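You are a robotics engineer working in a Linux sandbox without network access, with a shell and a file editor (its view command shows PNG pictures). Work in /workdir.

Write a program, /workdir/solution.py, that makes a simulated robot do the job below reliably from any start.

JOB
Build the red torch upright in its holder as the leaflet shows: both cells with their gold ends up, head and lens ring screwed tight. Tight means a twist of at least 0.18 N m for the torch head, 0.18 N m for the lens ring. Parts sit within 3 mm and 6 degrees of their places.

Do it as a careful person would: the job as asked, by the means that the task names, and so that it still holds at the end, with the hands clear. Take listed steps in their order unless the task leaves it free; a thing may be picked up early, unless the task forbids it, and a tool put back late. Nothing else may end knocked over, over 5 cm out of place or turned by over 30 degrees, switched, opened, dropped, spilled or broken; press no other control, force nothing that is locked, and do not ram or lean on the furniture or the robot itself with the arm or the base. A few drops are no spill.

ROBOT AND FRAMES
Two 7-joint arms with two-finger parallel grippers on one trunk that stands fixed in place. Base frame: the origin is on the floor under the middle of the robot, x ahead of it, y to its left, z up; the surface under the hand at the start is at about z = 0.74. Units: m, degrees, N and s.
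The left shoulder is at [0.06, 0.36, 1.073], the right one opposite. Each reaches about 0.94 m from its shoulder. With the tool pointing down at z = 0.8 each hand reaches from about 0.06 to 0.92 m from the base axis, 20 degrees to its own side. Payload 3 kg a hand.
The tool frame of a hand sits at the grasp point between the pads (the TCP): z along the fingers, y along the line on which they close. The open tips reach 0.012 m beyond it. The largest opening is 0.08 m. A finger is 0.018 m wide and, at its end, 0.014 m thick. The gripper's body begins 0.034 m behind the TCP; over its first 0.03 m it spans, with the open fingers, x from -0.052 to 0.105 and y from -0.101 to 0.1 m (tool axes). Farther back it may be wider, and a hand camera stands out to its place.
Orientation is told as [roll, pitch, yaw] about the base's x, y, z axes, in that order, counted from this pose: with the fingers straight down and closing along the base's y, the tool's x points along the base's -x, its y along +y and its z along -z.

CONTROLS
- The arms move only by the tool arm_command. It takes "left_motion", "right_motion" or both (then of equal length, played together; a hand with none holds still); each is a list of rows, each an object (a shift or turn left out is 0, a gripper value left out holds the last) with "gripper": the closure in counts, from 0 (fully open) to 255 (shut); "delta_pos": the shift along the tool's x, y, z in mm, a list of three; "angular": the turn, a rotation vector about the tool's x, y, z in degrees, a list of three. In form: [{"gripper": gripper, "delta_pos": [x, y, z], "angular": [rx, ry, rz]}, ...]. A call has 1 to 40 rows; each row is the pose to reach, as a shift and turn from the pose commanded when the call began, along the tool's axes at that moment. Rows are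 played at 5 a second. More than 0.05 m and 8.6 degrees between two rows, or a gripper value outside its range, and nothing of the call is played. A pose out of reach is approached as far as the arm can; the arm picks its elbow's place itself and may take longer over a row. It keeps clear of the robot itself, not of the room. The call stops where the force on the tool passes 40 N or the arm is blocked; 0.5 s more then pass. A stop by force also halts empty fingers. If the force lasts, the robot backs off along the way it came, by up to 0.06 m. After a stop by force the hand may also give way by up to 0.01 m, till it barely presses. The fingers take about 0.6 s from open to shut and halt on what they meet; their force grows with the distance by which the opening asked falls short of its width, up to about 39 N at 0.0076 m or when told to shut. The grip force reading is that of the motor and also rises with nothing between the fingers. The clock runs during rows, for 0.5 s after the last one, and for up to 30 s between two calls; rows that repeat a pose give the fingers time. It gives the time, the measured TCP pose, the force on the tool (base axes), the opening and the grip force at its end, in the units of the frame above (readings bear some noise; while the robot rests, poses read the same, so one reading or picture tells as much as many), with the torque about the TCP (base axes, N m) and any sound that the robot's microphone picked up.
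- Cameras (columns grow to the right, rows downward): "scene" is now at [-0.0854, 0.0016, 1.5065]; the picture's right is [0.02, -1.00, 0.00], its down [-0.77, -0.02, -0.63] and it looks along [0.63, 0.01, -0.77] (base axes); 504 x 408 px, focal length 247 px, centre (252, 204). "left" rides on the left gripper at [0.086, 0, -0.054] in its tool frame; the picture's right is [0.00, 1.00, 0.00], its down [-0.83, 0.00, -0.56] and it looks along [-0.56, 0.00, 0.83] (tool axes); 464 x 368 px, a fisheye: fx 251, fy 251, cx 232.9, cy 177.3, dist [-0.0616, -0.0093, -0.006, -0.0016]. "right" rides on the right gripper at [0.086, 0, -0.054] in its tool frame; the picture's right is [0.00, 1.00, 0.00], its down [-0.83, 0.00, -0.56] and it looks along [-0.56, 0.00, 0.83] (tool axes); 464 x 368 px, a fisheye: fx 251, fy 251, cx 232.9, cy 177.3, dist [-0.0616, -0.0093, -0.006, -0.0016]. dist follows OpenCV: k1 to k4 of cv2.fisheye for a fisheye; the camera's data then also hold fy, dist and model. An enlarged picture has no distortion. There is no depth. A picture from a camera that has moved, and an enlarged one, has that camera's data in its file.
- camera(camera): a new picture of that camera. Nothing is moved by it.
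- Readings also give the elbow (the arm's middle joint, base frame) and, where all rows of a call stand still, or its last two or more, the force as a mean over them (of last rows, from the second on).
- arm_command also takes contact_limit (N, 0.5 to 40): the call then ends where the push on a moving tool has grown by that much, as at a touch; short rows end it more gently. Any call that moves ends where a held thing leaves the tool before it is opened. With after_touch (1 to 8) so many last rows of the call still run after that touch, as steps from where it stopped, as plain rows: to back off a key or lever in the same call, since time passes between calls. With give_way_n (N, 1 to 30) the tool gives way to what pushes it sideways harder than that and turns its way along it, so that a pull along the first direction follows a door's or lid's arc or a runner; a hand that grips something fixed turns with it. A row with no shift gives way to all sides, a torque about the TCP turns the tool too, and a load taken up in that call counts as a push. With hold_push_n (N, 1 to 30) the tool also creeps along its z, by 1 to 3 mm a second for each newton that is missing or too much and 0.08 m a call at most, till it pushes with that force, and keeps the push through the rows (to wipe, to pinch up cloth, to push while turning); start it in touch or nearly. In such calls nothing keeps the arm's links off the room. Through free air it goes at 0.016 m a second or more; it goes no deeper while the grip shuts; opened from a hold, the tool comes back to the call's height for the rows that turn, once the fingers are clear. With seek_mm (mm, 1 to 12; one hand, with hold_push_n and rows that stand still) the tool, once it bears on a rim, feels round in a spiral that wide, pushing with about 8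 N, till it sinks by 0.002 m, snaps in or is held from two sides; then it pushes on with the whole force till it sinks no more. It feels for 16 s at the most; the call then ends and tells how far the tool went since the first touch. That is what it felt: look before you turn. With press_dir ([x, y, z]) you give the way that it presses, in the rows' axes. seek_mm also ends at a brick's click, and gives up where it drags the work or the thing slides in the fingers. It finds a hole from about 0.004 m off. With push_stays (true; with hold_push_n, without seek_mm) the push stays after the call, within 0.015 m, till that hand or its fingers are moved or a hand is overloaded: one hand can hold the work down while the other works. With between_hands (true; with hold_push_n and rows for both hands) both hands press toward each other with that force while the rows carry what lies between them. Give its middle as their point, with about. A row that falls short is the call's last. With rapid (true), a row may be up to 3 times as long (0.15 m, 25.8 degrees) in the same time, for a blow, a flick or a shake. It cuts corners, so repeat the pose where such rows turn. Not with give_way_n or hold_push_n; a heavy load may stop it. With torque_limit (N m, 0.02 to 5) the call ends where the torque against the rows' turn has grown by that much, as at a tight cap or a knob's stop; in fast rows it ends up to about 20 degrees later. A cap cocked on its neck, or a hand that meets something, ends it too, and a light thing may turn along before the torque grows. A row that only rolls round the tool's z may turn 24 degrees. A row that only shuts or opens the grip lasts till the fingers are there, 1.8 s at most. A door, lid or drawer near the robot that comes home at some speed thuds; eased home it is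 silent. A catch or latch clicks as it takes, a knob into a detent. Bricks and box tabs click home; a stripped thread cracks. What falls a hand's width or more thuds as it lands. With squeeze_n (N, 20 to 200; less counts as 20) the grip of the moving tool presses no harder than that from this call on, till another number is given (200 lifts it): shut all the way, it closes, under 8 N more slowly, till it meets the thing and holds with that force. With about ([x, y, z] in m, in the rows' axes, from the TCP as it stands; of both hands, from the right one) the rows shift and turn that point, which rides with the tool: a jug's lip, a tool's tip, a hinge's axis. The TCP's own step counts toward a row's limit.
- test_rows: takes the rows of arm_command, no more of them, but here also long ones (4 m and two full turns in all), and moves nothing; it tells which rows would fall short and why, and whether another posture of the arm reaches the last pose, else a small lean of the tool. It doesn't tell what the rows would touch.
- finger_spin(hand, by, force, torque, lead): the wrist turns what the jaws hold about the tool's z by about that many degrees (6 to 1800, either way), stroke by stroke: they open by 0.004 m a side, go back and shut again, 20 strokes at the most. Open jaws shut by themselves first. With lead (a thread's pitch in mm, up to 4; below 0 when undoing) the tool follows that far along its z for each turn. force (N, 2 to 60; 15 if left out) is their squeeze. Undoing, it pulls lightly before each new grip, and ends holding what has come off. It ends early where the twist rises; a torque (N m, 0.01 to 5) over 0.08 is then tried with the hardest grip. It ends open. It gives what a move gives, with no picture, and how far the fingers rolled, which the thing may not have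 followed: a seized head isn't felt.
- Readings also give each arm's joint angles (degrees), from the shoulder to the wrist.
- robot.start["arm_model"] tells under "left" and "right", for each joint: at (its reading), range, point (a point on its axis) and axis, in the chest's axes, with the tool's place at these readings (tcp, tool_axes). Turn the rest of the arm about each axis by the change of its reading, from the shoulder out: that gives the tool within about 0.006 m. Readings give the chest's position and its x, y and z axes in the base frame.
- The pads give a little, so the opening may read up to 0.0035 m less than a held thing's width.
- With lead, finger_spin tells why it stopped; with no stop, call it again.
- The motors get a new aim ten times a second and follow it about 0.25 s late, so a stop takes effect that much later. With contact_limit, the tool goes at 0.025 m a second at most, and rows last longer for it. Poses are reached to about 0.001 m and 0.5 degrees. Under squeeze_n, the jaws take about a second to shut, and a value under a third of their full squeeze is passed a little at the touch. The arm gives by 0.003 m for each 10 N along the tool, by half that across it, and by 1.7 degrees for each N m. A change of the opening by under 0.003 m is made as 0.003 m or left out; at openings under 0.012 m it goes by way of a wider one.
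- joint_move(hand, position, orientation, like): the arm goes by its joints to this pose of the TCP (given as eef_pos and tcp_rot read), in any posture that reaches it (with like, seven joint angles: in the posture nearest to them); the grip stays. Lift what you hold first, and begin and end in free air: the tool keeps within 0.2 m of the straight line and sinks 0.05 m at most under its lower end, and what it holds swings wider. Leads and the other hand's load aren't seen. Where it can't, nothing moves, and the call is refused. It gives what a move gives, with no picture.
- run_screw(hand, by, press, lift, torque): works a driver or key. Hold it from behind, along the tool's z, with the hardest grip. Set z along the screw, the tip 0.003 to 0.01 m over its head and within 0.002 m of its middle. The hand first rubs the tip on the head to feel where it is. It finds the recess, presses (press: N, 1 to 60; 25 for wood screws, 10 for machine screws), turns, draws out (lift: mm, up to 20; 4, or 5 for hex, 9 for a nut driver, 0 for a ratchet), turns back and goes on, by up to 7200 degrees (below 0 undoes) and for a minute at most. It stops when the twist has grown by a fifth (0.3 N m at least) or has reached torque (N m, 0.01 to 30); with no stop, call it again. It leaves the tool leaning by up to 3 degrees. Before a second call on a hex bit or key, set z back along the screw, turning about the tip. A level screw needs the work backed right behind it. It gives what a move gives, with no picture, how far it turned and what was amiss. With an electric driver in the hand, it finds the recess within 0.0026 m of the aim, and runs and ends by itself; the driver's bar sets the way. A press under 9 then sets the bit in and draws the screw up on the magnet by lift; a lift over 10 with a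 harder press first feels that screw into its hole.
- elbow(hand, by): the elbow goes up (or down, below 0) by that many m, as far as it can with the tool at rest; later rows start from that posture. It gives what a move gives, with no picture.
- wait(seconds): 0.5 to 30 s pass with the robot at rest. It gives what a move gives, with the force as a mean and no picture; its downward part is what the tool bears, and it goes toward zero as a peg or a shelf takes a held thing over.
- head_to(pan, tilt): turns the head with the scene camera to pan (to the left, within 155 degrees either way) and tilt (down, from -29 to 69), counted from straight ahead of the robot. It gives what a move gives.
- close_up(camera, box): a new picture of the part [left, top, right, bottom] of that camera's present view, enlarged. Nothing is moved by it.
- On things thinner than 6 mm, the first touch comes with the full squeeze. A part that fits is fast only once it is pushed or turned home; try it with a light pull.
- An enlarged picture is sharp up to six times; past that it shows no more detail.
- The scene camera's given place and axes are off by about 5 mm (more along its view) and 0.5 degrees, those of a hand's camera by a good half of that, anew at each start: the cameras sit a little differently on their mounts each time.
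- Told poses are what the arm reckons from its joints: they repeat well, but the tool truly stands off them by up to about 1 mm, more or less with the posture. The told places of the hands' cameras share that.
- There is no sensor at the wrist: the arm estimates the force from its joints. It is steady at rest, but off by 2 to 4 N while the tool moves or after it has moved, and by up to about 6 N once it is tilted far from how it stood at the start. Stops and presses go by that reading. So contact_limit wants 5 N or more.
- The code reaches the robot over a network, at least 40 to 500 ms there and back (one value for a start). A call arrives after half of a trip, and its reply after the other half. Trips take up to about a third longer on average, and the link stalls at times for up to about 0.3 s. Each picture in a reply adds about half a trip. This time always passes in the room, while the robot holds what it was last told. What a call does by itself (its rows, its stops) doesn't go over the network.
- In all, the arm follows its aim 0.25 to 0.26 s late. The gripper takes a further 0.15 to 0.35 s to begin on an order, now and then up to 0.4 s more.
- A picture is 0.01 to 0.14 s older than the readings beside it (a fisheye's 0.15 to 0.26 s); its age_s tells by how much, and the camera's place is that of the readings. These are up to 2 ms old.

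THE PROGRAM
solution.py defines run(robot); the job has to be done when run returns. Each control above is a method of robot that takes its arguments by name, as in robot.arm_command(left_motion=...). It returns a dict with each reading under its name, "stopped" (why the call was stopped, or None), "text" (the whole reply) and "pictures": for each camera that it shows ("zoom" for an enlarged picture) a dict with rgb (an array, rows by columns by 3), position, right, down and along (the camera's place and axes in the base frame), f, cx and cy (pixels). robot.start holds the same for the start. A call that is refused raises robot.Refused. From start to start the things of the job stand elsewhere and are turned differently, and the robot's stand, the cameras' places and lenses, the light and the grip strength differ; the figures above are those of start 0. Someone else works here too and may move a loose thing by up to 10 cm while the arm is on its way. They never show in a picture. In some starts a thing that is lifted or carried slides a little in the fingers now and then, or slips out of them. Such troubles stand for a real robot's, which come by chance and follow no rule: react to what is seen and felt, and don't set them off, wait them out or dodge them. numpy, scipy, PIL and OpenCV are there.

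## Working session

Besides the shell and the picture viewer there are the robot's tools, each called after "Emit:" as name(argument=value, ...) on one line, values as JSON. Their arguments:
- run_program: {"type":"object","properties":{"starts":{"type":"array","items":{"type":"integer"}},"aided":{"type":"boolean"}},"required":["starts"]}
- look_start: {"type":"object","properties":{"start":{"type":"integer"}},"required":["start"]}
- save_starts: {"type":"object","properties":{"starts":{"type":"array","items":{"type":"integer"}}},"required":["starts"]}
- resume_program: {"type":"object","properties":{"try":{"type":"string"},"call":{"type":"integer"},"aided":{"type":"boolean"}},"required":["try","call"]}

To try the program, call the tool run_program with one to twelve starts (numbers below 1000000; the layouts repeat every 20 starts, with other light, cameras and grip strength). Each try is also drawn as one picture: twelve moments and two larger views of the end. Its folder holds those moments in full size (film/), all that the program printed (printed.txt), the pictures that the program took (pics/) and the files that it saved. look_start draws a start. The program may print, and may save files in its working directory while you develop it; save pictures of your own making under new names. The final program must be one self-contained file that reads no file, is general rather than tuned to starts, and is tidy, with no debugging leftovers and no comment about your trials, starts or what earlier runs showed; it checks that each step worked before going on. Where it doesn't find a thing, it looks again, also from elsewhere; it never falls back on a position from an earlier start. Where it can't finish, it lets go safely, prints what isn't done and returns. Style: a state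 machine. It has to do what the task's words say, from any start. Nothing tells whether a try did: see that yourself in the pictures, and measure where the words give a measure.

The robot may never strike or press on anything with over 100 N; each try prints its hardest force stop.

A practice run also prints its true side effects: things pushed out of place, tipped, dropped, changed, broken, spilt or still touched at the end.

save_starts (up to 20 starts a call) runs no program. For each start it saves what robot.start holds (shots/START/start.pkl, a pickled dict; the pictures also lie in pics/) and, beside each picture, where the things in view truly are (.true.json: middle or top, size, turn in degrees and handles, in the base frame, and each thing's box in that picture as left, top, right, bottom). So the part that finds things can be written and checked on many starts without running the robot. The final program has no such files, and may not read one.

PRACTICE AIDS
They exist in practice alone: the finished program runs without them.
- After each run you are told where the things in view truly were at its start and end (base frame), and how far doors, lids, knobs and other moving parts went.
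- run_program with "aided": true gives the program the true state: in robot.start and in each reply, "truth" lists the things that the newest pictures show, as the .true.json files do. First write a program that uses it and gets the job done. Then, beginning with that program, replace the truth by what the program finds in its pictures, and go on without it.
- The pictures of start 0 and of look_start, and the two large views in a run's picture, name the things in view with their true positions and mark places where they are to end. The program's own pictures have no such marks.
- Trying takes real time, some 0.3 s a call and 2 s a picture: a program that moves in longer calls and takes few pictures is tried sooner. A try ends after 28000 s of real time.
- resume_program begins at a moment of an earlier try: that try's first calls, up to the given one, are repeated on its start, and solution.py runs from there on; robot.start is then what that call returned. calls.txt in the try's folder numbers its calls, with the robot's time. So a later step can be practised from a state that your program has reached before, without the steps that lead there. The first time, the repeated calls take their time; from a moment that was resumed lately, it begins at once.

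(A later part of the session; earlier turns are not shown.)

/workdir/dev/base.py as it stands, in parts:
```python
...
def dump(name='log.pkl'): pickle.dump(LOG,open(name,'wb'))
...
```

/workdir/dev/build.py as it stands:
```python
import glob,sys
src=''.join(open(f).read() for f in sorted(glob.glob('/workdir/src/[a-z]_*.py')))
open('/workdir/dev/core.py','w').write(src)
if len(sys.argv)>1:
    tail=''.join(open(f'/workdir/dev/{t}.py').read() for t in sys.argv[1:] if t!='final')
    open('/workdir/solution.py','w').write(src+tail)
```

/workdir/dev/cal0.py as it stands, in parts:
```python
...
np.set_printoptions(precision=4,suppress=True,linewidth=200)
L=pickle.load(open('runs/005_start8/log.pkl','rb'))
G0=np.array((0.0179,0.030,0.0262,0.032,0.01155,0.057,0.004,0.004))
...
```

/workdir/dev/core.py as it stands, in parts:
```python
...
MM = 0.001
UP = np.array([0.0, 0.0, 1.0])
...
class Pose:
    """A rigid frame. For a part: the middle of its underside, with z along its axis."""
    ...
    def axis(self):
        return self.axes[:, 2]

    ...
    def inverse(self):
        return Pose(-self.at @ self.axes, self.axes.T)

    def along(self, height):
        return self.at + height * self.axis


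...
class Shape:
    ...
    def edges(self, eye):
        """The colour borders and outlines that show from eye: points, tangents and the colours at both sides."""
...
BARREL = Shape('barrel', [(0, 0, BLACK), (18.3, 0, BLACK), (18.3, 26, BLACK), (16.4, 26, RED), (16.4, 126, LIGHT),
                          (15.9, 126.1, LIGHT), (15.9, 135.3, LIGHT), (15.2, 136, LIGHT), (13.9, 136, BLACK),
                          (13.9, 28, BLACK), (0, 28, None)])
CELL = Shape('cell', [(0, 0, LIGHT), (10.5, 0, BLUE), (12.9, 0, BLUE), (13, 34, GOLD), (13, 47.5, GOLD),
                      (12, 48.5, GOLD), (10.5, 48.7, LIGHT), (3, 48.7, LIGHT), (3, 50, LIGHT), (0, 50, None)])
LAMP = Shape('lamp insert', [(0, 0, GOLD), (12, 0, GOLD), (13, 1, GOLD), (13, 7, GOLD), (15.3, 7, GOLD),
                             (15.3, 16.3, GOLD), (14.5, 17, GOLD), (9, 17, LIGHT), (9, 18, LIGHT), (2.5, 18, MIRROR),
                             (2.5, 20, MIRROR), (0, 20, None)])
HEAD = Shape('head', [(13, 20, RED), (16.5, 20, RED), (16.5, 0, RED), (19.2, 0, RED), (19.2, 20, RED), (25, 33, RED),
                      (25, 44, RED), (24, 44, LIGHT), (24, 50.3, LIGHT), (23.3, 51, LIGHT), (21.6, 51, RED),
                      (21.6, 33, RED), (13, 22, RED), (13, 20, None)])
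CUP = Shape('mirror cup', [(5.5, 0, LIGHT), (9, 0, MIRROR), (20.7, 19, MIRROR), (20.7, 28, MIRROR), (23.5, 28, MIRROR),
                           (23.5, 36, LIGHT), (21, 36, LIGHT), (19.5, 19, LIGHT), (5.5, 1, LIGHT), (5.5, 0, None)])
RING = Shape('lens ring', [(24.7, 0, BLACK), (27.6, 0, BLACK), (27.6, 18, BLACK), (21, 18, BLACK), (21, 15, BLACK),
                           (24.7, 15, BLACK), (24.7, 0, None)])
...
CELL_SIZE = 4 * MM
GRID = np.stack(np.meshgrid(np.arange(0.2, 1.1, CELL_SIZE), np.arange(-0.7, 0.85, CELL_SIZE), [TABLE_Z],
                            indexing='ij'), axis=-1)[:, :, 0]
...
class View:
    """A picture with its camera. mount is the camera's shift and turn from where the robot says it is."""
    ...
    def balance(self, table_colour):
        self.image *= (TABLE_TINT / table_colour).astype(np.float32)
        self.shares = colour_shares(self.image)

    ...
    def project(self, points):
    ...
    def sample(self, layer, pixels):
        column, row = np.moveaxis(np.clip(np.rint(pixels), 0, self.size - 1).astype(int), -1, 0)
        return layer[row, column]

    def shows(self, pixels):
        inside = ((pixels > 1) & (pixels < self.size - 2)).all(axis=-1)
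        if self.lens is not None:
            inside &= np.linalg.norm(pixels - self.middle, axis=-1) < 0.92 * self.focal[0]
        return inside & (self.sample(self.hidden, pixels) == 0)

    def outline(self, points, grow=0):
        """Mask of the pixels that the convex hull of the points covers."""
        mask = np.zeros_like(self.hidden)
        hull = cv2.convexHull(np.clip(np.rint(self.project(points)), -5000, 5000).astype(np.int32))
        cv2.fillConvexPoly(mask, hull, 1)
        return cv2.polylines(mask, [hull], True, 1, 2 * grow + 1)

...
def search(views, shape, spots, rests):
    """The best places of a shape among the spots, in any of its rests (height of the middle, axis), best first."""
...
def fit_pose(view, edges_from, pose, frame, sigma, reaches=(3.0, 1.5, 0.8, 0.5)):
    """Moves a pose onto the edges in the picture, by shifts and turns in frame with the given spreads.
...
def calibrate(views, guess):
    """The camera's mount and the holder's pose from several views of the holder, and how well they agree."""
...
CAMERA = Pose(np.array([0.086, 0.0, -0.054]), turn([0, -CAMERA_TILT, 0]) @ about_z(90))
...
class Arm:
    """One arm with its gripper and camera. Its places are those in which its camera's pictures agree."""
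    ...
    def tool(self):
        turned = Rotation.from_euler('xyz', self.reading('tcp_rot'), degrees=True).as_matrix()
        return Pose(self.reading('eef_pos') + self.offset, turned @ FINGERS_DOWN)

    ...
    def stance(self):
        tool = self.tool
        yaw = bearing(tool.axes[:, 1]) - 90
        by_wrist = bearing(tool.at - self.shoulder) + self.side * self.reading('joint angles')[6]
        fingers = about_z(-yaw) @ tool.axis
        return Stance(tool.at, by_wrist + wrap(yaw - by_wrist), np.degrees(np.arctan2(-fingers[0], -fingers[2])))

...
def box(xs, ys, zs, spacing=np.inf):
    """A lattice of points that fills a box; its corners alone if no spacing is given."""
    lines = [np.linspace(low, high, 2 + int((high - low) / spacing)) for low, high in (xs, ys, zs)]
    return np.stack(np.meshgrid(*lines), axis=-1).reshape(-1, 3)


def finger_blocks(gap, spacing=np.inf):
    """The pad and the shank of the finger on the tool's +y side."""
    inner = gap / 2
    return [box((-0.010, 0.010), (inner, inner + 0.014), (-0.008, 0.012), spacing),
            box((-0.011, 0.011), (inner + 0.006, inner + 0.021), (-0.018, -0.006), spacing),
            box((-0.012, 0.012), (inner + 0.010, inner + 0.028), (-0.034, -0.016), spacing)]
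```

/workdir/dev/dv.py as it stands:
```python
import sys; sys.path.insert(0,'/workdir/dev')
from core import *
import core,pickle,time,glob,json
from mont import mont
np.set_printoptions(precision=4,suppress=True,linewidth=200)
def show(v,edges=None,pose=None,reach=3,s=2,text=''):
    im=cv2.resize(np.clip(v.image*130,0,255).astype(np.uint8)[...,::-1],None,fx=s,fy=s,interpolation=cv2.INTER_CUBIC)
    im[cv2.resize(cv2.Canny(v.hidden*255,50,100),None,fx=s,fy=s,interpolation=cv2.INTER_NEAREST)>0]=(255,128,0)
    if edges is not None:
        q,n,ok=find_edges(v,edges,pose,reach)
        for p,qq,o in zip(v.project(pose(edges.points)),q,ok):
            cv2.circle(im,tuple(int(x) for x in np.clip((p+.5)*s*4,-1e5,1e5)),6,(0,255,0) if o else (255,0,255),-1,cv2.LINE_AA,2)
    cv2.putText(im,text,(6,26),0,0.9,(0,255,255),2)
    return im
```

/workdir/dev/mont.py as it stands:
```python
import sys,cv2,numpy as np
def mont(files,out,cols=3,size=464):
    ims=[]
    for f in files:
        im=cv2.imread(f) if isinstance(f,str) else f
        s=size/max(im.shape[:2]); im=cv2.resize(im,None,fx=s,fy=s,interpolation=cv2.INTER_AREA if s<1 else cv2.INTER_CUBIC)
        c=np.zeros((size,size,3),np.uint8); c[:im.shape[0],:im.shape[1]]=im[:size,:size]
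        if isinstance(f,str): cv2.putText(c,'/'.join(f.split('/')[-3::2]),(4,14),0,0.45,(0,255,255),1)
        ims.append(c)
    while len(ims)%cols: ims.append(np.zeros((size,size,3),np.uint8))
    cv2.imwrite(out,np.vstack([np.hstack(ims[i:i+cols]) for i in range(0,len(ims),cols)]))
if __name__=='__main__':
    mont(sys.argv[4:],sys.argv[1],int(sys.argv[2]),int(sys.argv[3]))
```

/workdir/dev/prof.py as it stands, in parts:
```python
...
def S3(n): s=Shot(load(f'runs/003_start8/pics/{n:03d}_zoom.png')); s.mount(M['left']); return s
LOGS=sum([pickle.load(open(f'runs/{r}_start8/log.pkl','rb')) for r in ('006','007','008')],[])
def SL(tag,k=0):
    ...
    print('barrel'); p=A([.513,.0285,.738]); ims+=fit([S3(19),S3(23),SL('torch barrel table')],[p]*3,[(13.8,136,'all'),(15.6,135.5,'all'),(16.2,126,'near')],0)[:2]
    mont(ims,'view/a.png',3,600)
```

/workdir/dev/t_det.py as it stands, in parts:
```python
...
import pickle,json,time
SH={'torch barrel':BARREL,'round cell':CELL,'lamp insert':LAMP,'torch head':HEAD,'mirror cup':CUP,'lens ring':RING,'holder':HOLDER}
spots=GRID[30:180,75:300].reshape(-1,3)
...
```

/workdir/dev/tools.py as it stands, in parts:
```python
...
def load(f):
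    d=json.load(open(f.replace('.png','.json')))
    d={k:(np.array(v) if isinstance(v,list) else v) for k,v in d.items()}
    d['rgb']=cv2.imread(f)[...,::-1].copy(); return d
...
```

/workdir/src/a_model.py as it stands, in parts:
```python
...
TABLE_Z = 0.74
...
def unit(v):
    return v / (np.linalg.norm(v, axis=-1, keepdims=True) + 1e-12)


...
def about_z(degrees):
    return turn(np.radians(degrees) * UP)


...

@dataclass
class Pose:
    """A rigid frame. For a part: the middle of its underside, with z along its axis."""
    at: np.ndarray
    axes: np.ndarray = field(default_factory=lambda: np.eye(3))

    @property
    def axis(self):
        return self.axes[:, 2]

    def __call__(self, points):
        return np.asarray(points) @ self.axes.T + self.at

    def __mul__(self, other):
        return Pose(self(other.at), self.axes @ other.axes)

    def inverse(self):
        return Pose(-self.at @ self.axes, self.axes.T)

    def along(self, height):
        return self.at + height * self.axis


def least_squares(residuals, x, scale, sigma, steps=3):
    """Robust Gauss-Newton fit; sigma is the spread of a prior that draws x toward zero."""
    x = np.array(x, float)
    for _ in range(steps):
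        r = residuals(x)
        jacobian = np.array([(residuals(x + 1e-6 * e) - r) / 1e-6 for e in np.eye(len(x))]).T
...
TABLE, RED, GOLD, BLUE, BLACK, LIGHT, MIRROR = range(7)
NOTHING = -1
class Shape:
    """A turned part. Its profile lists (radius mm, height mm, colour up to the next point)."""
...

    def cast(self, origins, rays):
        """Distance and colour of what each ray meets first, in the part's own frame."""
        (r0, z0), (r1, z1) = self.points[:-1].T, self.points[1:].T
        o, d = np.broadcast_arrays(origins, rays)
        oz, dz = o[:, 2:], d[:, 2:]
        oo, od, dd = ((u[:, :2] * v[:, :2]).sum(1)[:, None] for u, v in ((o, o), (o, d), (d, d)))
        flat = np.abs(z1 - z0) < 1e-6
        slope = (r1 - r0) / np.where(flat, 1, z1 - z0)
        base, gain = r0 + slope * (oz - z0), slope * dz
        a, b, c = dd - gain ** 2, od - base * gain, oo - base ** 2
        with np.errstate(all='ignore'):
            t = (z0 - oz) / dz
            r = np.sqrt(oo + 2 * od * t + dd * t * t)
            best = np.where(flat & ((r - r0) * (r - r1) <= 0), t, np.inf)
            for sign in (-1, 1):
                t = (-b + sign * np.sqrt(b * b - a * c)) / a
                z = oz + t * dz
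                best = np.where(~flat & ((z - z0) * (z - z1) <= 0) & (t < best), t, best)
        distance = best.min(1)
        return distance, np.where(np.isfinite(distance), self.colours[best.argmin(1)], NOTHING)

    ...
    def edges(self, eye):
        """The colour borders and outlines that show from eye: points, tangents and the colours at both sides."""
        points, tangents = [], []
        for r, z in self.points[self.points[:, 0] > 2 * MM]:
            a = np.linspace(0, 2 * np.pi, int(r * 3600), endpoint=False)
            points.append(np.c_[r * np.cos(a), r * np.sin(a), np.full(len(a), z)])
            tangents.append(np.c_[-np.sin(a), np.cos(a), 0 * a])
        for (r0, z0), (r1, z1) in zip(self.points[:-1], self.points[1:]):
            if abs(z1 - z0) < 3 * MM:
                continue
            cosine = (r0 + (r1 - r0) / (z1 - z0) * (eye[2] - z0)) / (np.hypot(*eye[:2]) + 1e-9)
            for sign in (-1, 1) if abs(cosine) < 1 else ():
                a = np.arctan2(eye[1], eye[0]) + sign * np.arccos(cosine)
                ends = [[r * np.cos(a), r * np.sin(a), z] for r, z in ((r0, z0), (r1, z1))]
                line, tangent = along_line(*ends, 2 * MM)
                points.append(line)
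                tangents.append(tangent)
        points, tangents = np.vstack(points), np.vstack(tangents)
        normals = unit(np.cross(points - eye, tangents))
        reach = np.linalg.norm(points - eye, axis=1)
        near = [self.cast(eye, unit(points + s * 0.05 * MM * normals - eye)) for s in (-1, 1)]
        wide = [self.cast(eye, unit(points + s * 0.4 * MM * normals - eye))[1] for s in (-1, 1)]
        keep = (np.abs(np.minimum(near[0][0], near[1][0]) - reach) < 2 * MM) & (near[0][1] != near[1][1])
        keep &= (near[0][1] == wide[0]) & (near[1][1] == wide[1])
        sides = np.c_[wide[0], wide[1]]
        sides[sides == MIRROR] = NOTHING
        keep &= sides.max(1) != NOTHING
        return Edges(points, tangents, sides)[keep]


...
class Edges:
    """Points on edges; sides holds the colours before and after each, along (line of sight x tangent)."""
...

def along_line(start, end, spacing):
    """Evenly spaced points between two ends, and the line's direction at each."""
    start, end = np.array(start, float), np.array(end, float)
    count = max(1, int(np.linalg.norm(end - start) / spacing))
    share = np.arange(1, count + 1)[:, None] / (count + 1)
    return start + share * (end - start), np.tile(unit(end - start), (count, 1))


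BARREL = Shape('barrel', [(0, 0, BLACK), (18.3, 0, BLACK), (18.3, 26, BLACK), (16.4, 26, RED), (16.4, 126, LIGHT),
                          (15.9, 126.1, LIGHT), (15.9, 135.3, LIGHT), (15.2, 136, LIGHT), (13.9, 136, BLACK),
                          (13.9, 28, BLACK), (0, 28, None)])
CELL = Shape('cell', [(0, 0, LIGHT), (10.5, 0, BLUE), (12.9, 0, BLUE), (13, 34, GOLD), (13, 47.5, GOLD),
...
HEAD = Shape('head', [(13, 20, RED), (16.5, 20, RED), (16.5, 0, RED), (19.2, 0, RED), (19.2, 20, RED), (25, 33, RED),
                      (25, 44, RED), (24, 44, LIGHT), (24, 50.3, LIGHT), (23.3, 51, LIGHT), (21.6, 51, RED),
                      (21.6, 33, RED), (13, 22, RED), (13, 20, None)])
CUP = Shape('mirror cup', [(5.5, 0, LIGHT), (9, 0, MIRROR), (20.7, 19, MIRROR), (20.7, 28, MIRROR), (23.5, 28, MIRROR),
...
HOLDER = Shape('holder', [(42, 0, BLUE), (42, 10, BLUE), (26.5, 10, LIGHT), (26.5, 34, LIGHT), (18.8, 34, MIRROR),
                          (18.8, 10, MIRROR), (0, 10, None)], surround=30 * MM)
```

```bash
cd /workdir
cat > /tmp/a.py <<'E'
import sys; sys.path.insert(0,'/workdir/dev')
from dv import *
L=pickle.load(open('runs/005_start8/log.pkl','rb')); M={}
TC=np.array([112,126,106.])
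for h in('right','left'):
    V=[View(z) for z in L if z['hand']==h]
    for v in V: v.balance(TC)
    M[h]=calibrate(V,Pose(np.array([.672,-.065,.74])))
pickle.dump({h:(m[0],m[1].at) for h,m in M.items()},open('dev/m8.pkl','wb'))
L=[]
for r in ('006','007','008'): L+=pickle.load(open(f'runs/{r}_start8/log.pkl','rb'))
SH={'torch barrel':(BARREL,.122),'round cell':(CELL,.048),'round cell2':(CELL,.048),'lamp insert':(LAMP,.019),'torch head':(HEAD,.041),'mirror cup':(CUP,.035),'lens ring':(RING,.016)}
ims=[]
for z in L:
    n,_,k=z['tag'].rpartition(' ')
    if n not in SH or k not in('table','above') or n=='round cell2': continue
    S,g=SH[n]; v=View(z,M[z['hand']][0]); v.balance(TC); tool=v.told*CAMERA.inverse()
    if k=='table':
        p=Pose(np.r_[z['P'][:2],.74]); sg=np.array([3*MM,3*MM,.01*MM,1e-4,1e-4,1e-4])
    else:
        p=Pose(tool.at-g*UP); sg=np.array([3*MM,3*MM,3*MM,.02,.05,1e-4])
    t=time.time();q,s=fit_pose(v,S.edges,p,Pose(p.along(g)),sg)
    print(z['tag'],z['hand'],(q.at-p.at)*1e3,np.degrees(q.axis[:2]),round(s,2),round(time.time()-t,2))
    if s>.1: ims.append(show(v,S.edges(q.inverse()(v.eye)),q,text=z['tag']))
mont(ims,'view/a.png',4,490)
E
python3 /tmp/a.py
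```

```text
torch barrel table left [-0.6864  0.6065 -0.001 ] [-0.0005 -0.    ] 0.55 0.02
torch barrel above left [1.4494 0.2641 0.8392] [-1.06   -0.2532] 0.5 0.02
round cell table left [-0.4395  0.412   0.0002] [-0.0003  0.    ] 0.98 0.01
round cell above left [ 0.6071 -0.3079  0.9973] [-0.4567  0.2458] 0.91 0.01
lamp insert table left [-0.8523  0.4834 -0.0005] [ 0. -0.] 0.96 0.01
lamp insert above left [-0.0943  0.001  -0.129 ] [-0.0153 -0.    ] 0.01 0.01
torch head table right [ 0.8978 -1.588   0.0015] [0. 0.] 0.76 0.03
torch head above right [ 0.5929 -0.3616 -0.6696] [-0.0216  0.3068] 0.66 0.02
lamp insert table left [-0.9811  0.4167 -0.0008] [ 0. -0.] 0.95 0.01
lamp insert table left [-0.1274  0.613  -0.0007] [ 0. -0.] 0.95 0.01
lamp insert above left [ 0.7126 -0.1212 -0.4965] [-0.2851  0.0251] 0.94 0.01
torch head table right [ 0.5067 -1.7586  0.0016] [-0.0002  0.    ] 0.79 0.02
torch head above right [-0.1652 -0.1792 -0.4606] [-0.0453  0.043 ] 0.67 0.02
mirror cup table right [ 0.2012 -1.2095  0.0014] [ 0.     -0.0003] 0.74 0.01
mirror cup above right [ 0.1454 -0.1564 -0.2055] [-0.2521  0.04  ] 0.49 0.01
lens ring table right [ 0.1432 -1.7514 -0.0002] [0.     0.0001] 0.68 0.02
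lens ring above right [-0.185  -0.0747 -0.112 ] [0.2455 0.154 ] 0.72 0.02
```

View /workdir/view/a.png

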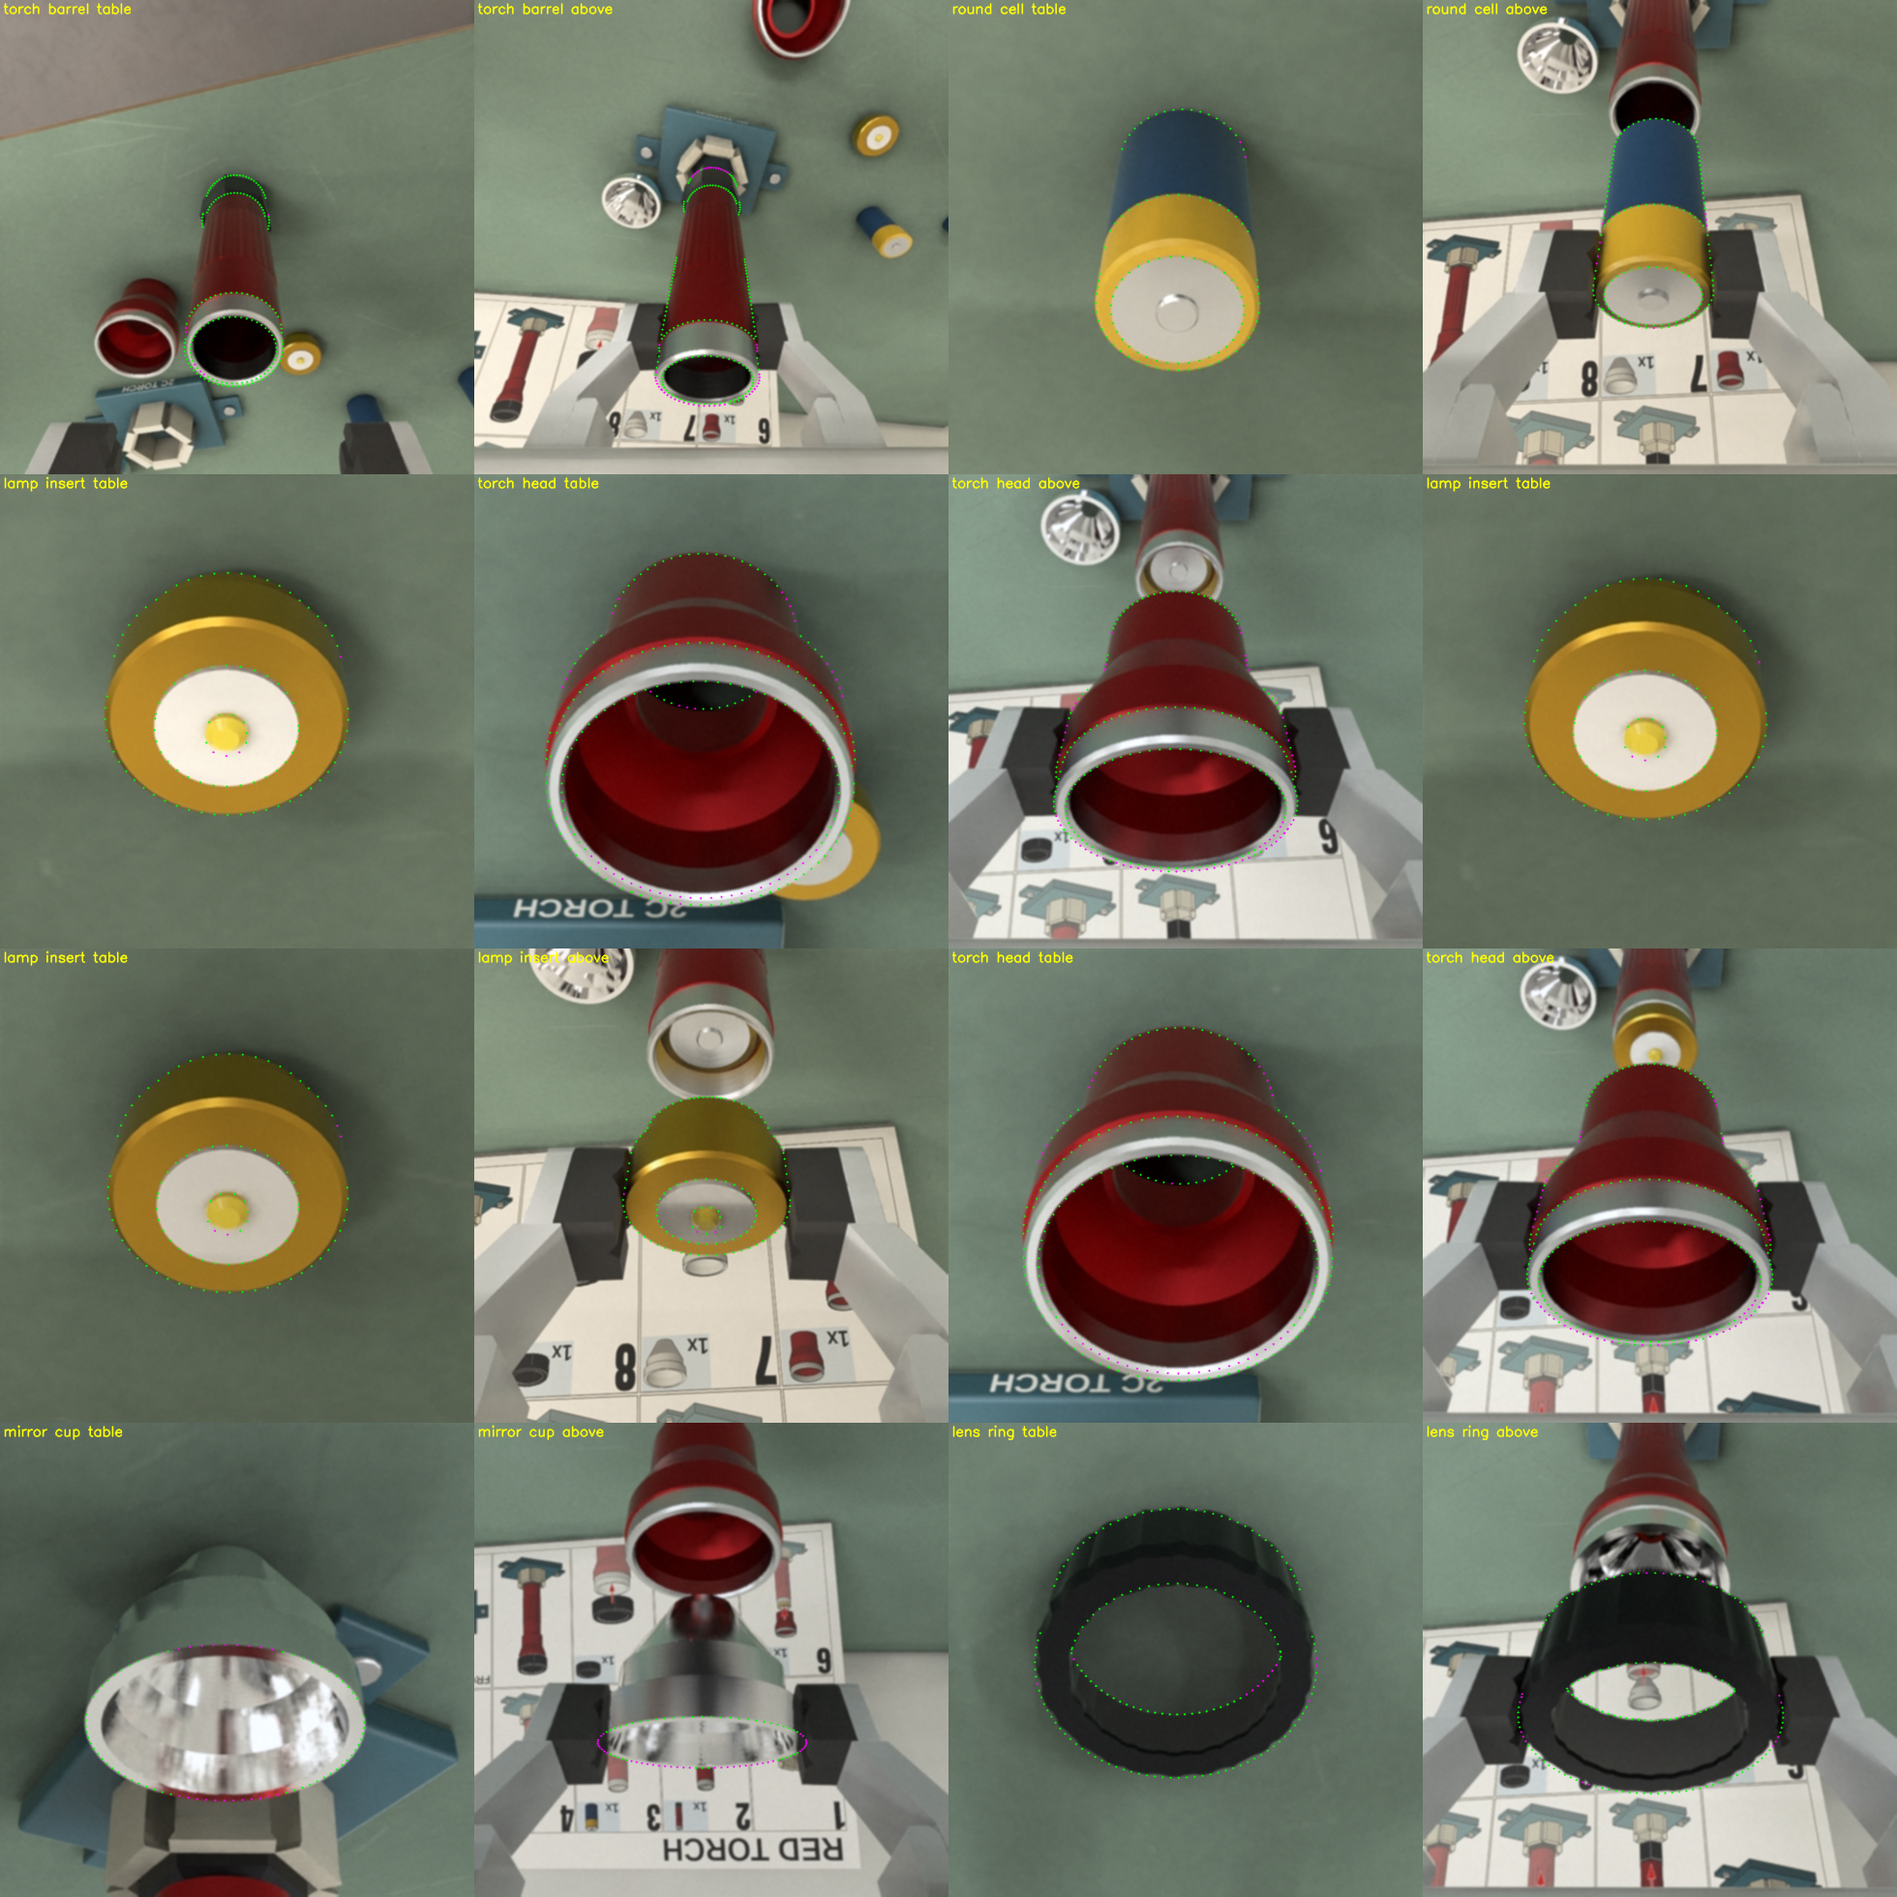

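```bash
cd /workdir && python3 - <<'E'
s=open('src/a_model.py').read()
s=s.replace("keep = (np.abs(np.minimum(near[0][0], near[1][0]) - reach) < 2 * MM) & (near[0][1] != near[1][1])",
"""slack = 1.5 * MM / np.maximum(np.linalg.norm(np.cross(unit(points - eye), tangents), axis=1), 0.1)
        keep = (np.abs(np.minimum(near[0][0], near[1][0]) - reach) < slack) & (near[0][1] != near[1][1])""")
s=s.replace("s * 0.05 * MM * normals","s * 0.03 * MM * normals")
s=s.replace('''def along_line(''','''class Barrel(Shape):
    """A turned part on a hexagonal foot. Two flats of the foot face along x."""

    def edges(self, eye):
        turned = super().edges(eye)
        turned = turned[(turned.points[:, 2] > 27 * MM) | (turned.sides.min(1) != NOTHING)]
        flats = [about_z(a)[:, 0] for a in range(0, 360, 60)]
        low, high = 1 * MM * UP, 25 * MM * UP
        lines = []
        for flat, following in zip(flats, flats[1:] + flats[:1]):
            facing = eye @ flat > FOOT_APOTHEM
            first, last = (FOOT_APOTHEM / np.cos(np.pi / 6) * about_z(a) @ flat for a in (-30, 30))
            for start, end, other in ((first + low, last + low, eye[2] < 0), (first + high, last + high, eye[2] > 0),
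                                      (last + low, last + high, eye @ following > FOOT_APOTHEM)):
                if facing != other:
                    lines.append(along_line(start, end, 1 * MM))
        points, tangents = (np.vstack(part) for part in zip(*lines))
        outward = (np.cross(points - eye, tangents) * (points - (low + high) / 2)).sum(1) > 0
        foot = Edges(points, tangents, np.where(outward[:, None], [BLACK, NOTHING], [NOTHING, BLACK]))
        return turned + foot[~np.isin(self.cast(eye, unit(points - eye))[1], (RED, LIGHT))]


def along_line(''')
s=s.replace("BARREL = Shape('barrel', [(0, 0, BLACK), (18.3, 0, BLACK), (18.3, 26, BLACK), (16.4, 26, RED), (16.4, 126, LIGHT),\n                          (15.9, 126.1, LIGHT), (15.9, 135.3, LIGHT), (15.2, 136, LIGHT), (13.9, 136, BLACK),\n                          (13.9, 28, BLACK), (0, 28, None)])",
"FOOT_APOTHEM = 17.5 * MM\nBARREL = Barrel('barrel', [(0, 0, BLACK), (18.3, 0, BLACK), (18.3, 26, BLACK), (16.4, 26, RED), (16.4, 126, LIGHT),\n                           (15.9, 126.1, LIGHT), (15.9, 135.3, LIGHT), (15.2, 136, LIGHT), (13.9, 136, BLACK),\n                           (13.9, 28, BLACK), (0, 28, None)])")
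s=s.replace("(23.3, 51, LIGHT), (21.6, 51, RED),\n                      (21.6, 33, RED)","(23.3, 51, LIGHT), (22.2, 51, LIGHT),\n                      (21.4, 50.2, RED), (21.4, 33, RED)")
s=s.replace('''    def cast(self, origins, rays):''','''    def hull(self):
        """Points on the outside, for outlines and clearances."""
        a = np.linspace(0, 2 * np.pi, 16, endpoint=False)
        return np.vstack([np.c_[r * np.cos(a), r * np.sin(a), 0 * a + z] for r, z in self.points])

    def cast(self, origins, rays):''')
s+='''

@dataclass
class Step:
    """One step of the leaflet. Heights in the torch are those of the part's underside, above the table."""
    shape: Shape
    grip: float                 # the grasp point's height on the part
    width: float                # the opening that holds it
    mouth: float                # where it meets what has been built so far
    seat: float                 # where it comes to rest
    thread: float = 0.0         # how far screwing takes it on from there
    sunk: bool = False          # the fingers can't follow it past the mouth

    @property
    def home(self):
        return self.seat - self.thread


STEPS = [Step(BARREL, grip=0.122, width=0.0325, mouth=0.034, seat=0.010),
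         Step(CELL, grip=0.043, width=0.0255, mouth=0.146, seat=0.038, sunk=True),
         Step(CELL, grip=0.043, width=0.0255, mouth=0.146, seat=0.088, sunk=True),
         Step(LAMP, grip=0.019, width=0.030, mouth=0.146, seat=0.139, sunk=True),
         Step(HEAD, grip=0.041, width=0.0495, mouth=0.159, seat=0.1405, thread=0.0045),
         Step(CUP, grip=0.036, width=0.0467, mouth=0.187, seat=0.159, sunk=True),
         Step(RING, grip=0.016, width=0.0552, mouth=0.195, seat=0.1845, thread=0.0045)]
PITCH_MM = 1.5
TIGHT_TWIST = 0.3
'''
open('src/a_model.py','w').write(s)
E
cat > src/d_room.py <<'E'


# ---------------------------------------------------------------------------------------------
# Keeping clear
# ---------------------------------------------------------------------------------------------

LEVELS = 86
CEILING = TABLE_Z + 0.34


def grid_index(points):
    index = np.rint((np.asarray(points)[..., :2] - GRID[0, 0, :2]) / CELL_SIZE).astype(int)
    return tuple(np.moveaxis(np.clip(index, 0, np.array(GRID.shape[:2]) - 1), -1, 0))


def chart(views, things):
    """Heights of all that is neither table nor one of the things.

    What stands there is taken to rise toward the back like a leaflet; left of the table is the wall.
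    """
    free, covered, blocked = np.zeros((3, *GRID.shape[:2]), bool)
    for view in views:
        pixels = view.project(GRID)
        shown, table = view.shows(pixels), view.sample(view.shares[..., TABLE], pixels) > 0.5
        outlines = sum(view.outline(pose(shape.hull() * (1.4 if shape is HOLDER else 1)), 3) for shape, pose in things)
        explained = view.sample(outlines, pixels) > 0
        free |= shown & table
        covered |= shown & explained
        blocked |= shown & ~table & ~explained
    for shape, pose in things:
        free |= np.linalg.norm((GRID - pose.at)[..., :2], axis=-1) < shape.radius * (1.9 if shape is HOLDER else 1.4)
    free = (free | covered & ~blocked).astype(np.uint8)
    free = cv2.morphologyEx(free, cv2.MORPH_CLOSE, np.ones((3, 3)))
    _, labels, stats, _ = cv2.connectedComponentsWithStats(cv2.morphologyEx(free, cv2.MORPH_OPEN, np.ones((5, 5))))
    free = labels == 1 + stats[1:, cv2.CC_STAT_AREA].argmax()
    rows = np.arange(len(free))[:, None]
    last_free = np.maximum.accumulate(np.where(free, rows, -1), axis=0)
    heights = np.where(free | (last_free < 0), 0, np.minimum(0.09 + 2.6 * (rows - last_free) * CELL_SIZE, 0.275))
    heights[:, np.flatnonzero(free.any(axis=0))[-1]:] = np.inf
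    return heights


class Room:
    """The clearance at any point, from a chart of heights and the things that stand among them."""

    def __init__(self, heights, things):
        heights = heights.copy()
        for shape, pose in things:
            points = pose(shape.hull() if shape is not HOLDER else shape.hull()[32:])
            cells = np.rint((points[:, 1::-1] - GRID[0, 0, 1::-1]) / CELL_SIZE * 8).astype(np.int32)
            mask = cv2.fillConvexPoly(np.zeros(heights.shape, np.uint8), cv2.convexHull(cells), 1, shift=3)
            heights = np.maximum(heights, mask * (points[:, 2].max() - TABLE_Z))
        self.space = np.empty((LEVELS, *heights.shape), np.float32)
        below = np.inf
        for level in range(LEVELS):
            open_here = (heights <= level * CELL_SIZE).astype(np.uint8)
            beside = np.maximum(cv2.distanceTransform(open_here, cv2.DIST_L2, 5) - 0.5, 0) * CELL_SIZE
            self.space[level] = below = np.minimum(beside, below + CELL_SIZE)

    def clearance(self, points):
        levels = np.clip((points[:, 2] - TABLE_Z) // CELL_SIZE, 0, LEVELS - 1).astype(int)
        return float(self.space[(levels, *grid_index(points))].min())

    def around(self, arm, stance, gap, load=None):
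        """The least clearance of the hand, the wrist and a load that is given as points in the tool's frame."""
        tool = stance.pose
        hand = tool(hand_points(round(gap, 3)))
        if hand[:, 2].min() < TABLE_Z + 1.5 * MM or tool(HAND_BODY)[:, 2].min() < TABLE_Z + 6 * MM:
            return 0.0
        inward = arm.shoulder - tool.at
        wrist = tool.along(-0.2068) + 0.088 * unit(inward - inward @ tool.axis * tool.axis)
        forearm = wrist + np.arange(0, 0.25, 0.06)[:, None, None] * unit(arm.shoulder + 0.25 * UP - wrist) + 0.06 * BALL
        return self.clearance(np.vstack([hand, forearm.reshape(-1, 3)] + ([] if load is None else [tool(load)])))


BALL = unit(box((-1, 1), (-1, 1), (-1, 1), 0.6))
HAND_BODY = np.vstack([box((-0.022, 0.022), (-0.102, 0.102), (-0.10, -0.034), 0.012),
                       box((-0.052, -0.028), (-0.018, 0.018), (-0.08, -0.04), 0.012),
                       box((0.075, 0.113), (-0.016, 0.016), (-0.082, -0.044), 0.012),
                       box((0.022, 0.075), (-0.016, 0.016), (-0.10, -0.06), 0.012),
                       box((-0.04, 0.04), (-0.10, 0.10), (-0.145, -0.105), 0.02),
                       box((-0.046, 0.046), (-0.046, 0.046), (-0.27, -0.105), 0.025)])


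@lru_cache(maxsize=None)
def hand_points(gap):
    finger = np.vstack(finger_blocks(gap, 0.007))
    return np.vstack([HAND_BODY, finger, finger * [1, -1, 1]])
E
cat > /tmp/a.py <<'E'
import sys; sys.path.insert(0,'/workdir/dev')
from dv import *
ims=[]
for run in sys.argv[1:]:
    L=pickle.load(open(f'runs/{run}/log.pkl','rb'))
    class Rb: pass
    r=Rb(); r.start=pickle.load(open(f'shots/{run.split("start")[1]}/start.pkl','rb'))
    A={h:Arm(r,h) for h in('left','right')}
    def mk(e): a=A[e['hand']]; a.reply=e['reply']; return a.view(e['pic'])
    V=[mk(e) for e in L[:4]]
    spots=GRID[30:180,75:300].reshape(-1,3)
    f,H=search(V,HOLDER,spots,[(HOLDER.height/2,UP)])[0]
    for h in A: A[h].mount=calibrate([mk(e) for e in L[4:] if e['hand']==h],H)[0]
    V=[mk(e) for e in L[:4]]; things=[(HOLDER,H)]; out=[]
    for S,n in((BARREL,1),(CELL,2),(LAMP,1),(HEAD,1),(CUP,1),(RING,1)):
        F=search(V,S,spots,[(S.height/2,UP)]); things+=[(S,p) for f,p in F[:n]]; out.append([round(float(f),2) for f,p in F[:n+1]])
    print(run,out)
    t=time.time(); Hh=chart(V,things); R=Room(Hh,things); print(time.time()-t)
    im=cv2.applyColorMap((np.clip(Hh,0,.3)*850).astype(np.uint8),cv2.COLORMAP_JET); im[(R.space[0]==0)&(Hh==0)]=255
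    v=V[3]; top=np.clip(v.sample(v.image,v.project(GRID))*130,0,255).astype(np.uint8)[...,::-1]
    v=V[1]; top2=np.clip(v.sample(v.shares[...,0],v.project(GRID))*255,0,255).astype(np.uint8)[...,None].repeat(3,2)
    ims+= [x[::-1,::-1].copy() for x in (im,top,top2)]
im=np.vstack([np.hstack(ims[i:i+3]) for i in range(0,len(ims),3)]); cv2.imwrite('view/a.png',cv2.resize(im,None,fx=1.4,fy=1.4))
E
python3 dev/build.py && python3 /tmp/a.py 011_start17 012_start2 012_start7 012_start11 012_start14
```

```text
011_start17 [[0.68, 0.3], [0.76, 0.71, 0.15], [0.82, 0.4], [0.66, 0.26], [0.99, 0.5], [0.6, 0.26]]
0.11072087287902832
012_start2 [[0.5, 0.26], [0.69, 0.62, 0.17], [0.71, 0.4], [0.59, 0.25], [0.73, 0.53], [0.75, 0.31]]
0.11143660545349121
012_start7 [[0.7, 0.25], [0.73, 0.68, 0.29], [0.69, 0.41], [0.68, 0.29], [0.91, 0.76], [0.7, 0.31]]
0.09664177894592285
012_start11 [[0.77, 0.25], [0.71, 0.69, 0.19], [0.78, 0.41], [0.69, 0.31], [0.96, 0.59], [0.69, 0.28]]
0.0960855484008789
012_start14 [[0.55, 0.25], [0.71, 0.57, 0.21], [0.78, 0.4], [0.63, 0.28], [0.91, 0.55], [0.72, 0.37]]
0.11053705215454102
```

View /workdir/view/a.png

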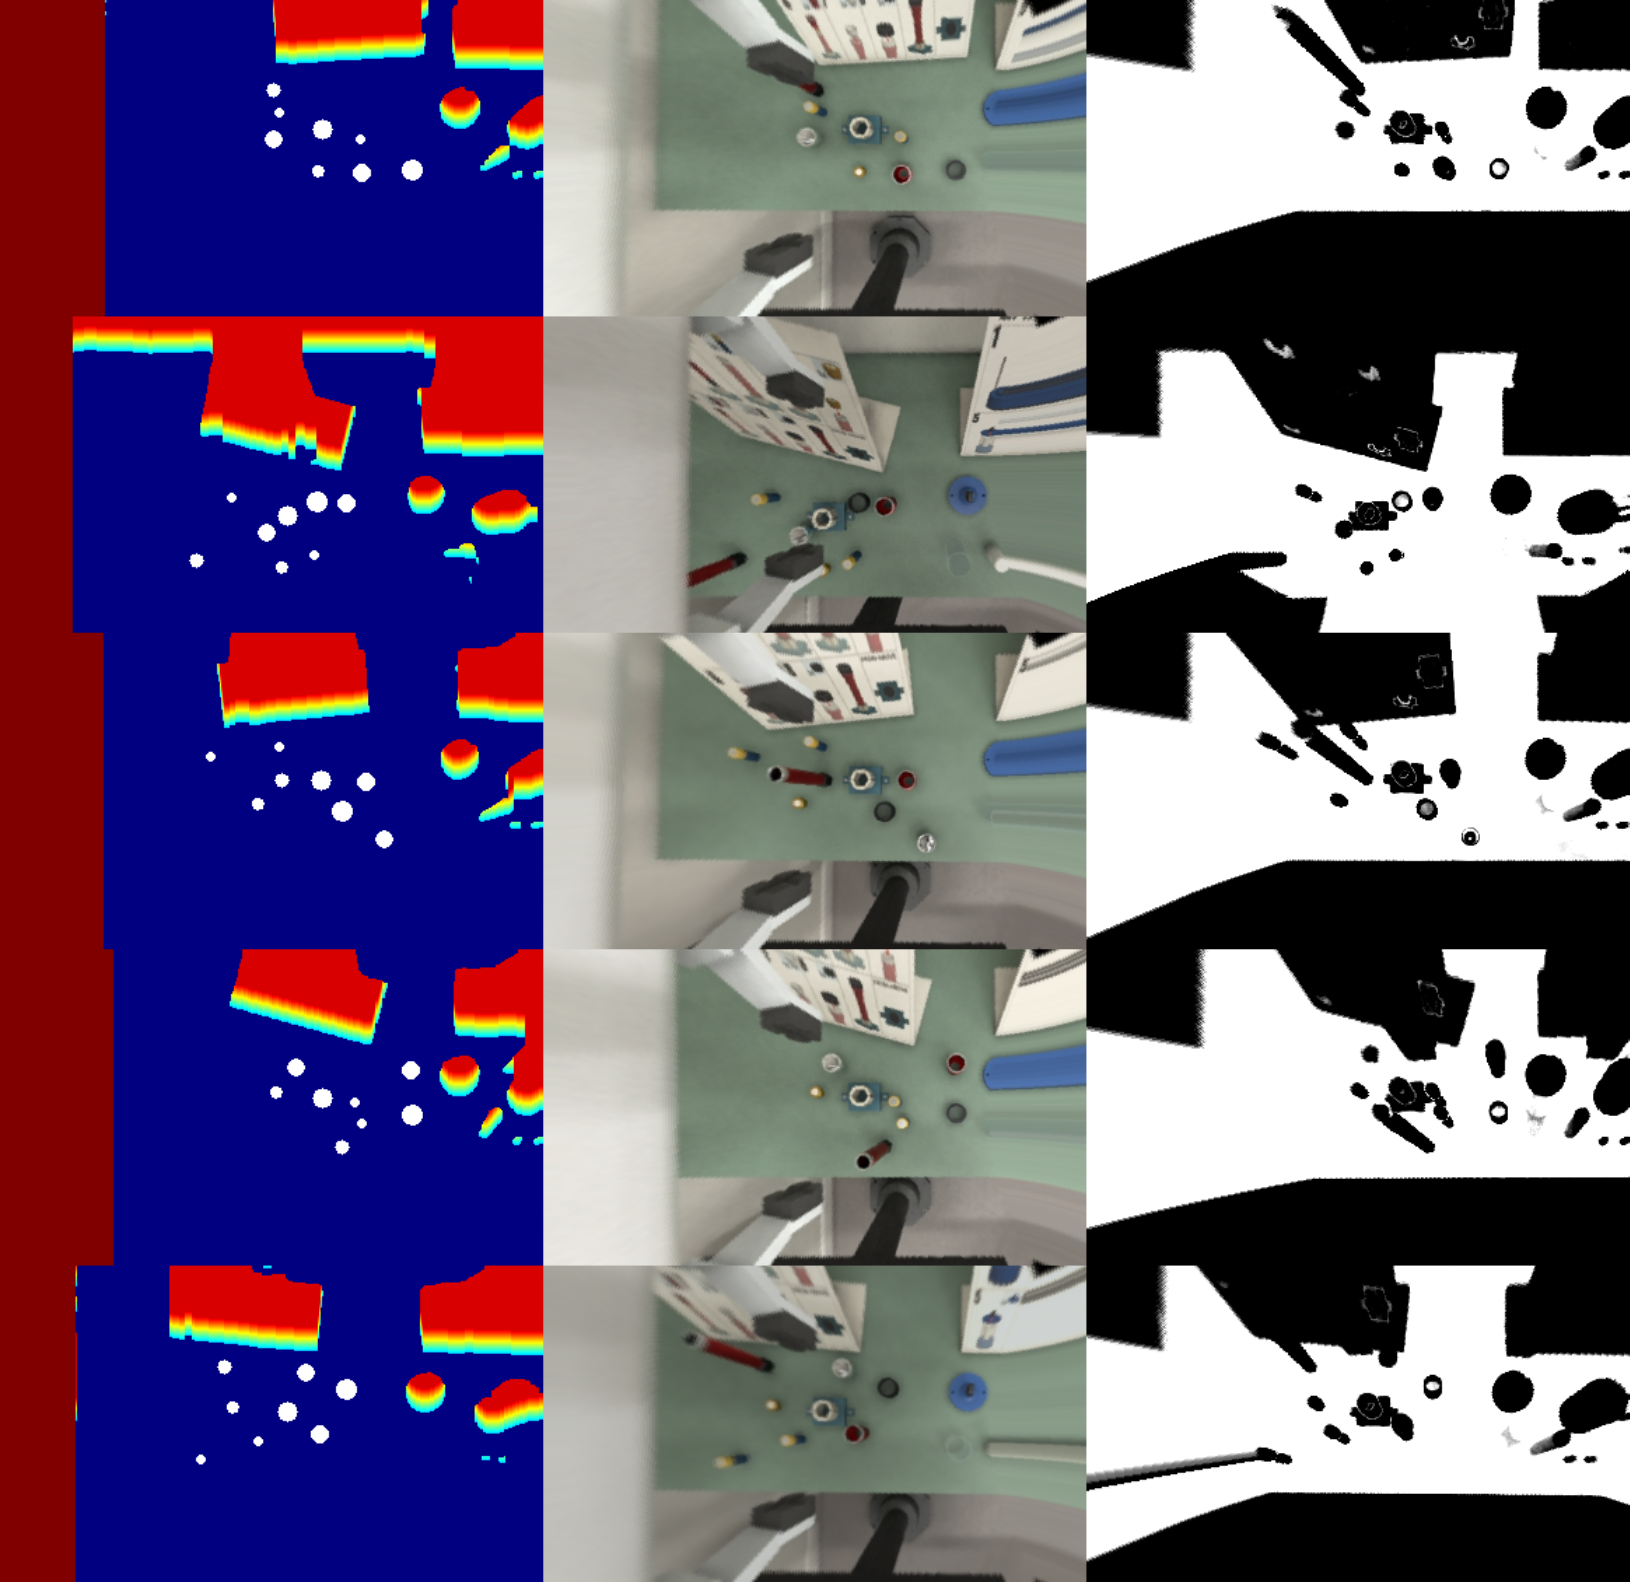

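```bash
cd /workdir && cat > /tmp/b.py <<'E'
import sys; sys.path.insert(0,'/workdir/dev')
from dv import *
ims=[]
for s in range(20):
    class Rb: pass
    r=Rb(); r.start=pickle.load(open(f'shots/{s}/start.pkl','rb'))
    v=Arm(r,'right').view(r.start['pictures']['right'])
    l=np.log(cv2.GaussianBlur(v.image,(0,0),1.5)+.08); c=l[...,2]-l[...,1]*.6-l[...,0]*.4
    tab=(v.shares[...,0]>.5).astype(np.float32)
    base=cv2.GaussianBlur(c*tab,(0,0),30)/(cv2.GaussianBlur(tab,(0,0),30)+1e-6)
    d=c-base
    if s%2==0 or 1:
        im=cv2.applyColorMap(np.clip(d*2000+100,0,255).astype(np.uint8),cv2.COLORMAP_JET); im[tab==0]//=3
        ims.append(im[:300])
mont(ims,'view/a.png',5,380)
im=cv2.imread('view/a.png'); cv2.imwrite('view/a.png',np.vstack([im[i*380:i*380+246] for i in range(4)]))
E
python3 /tmp/b.py
```

```text
(no output)
```

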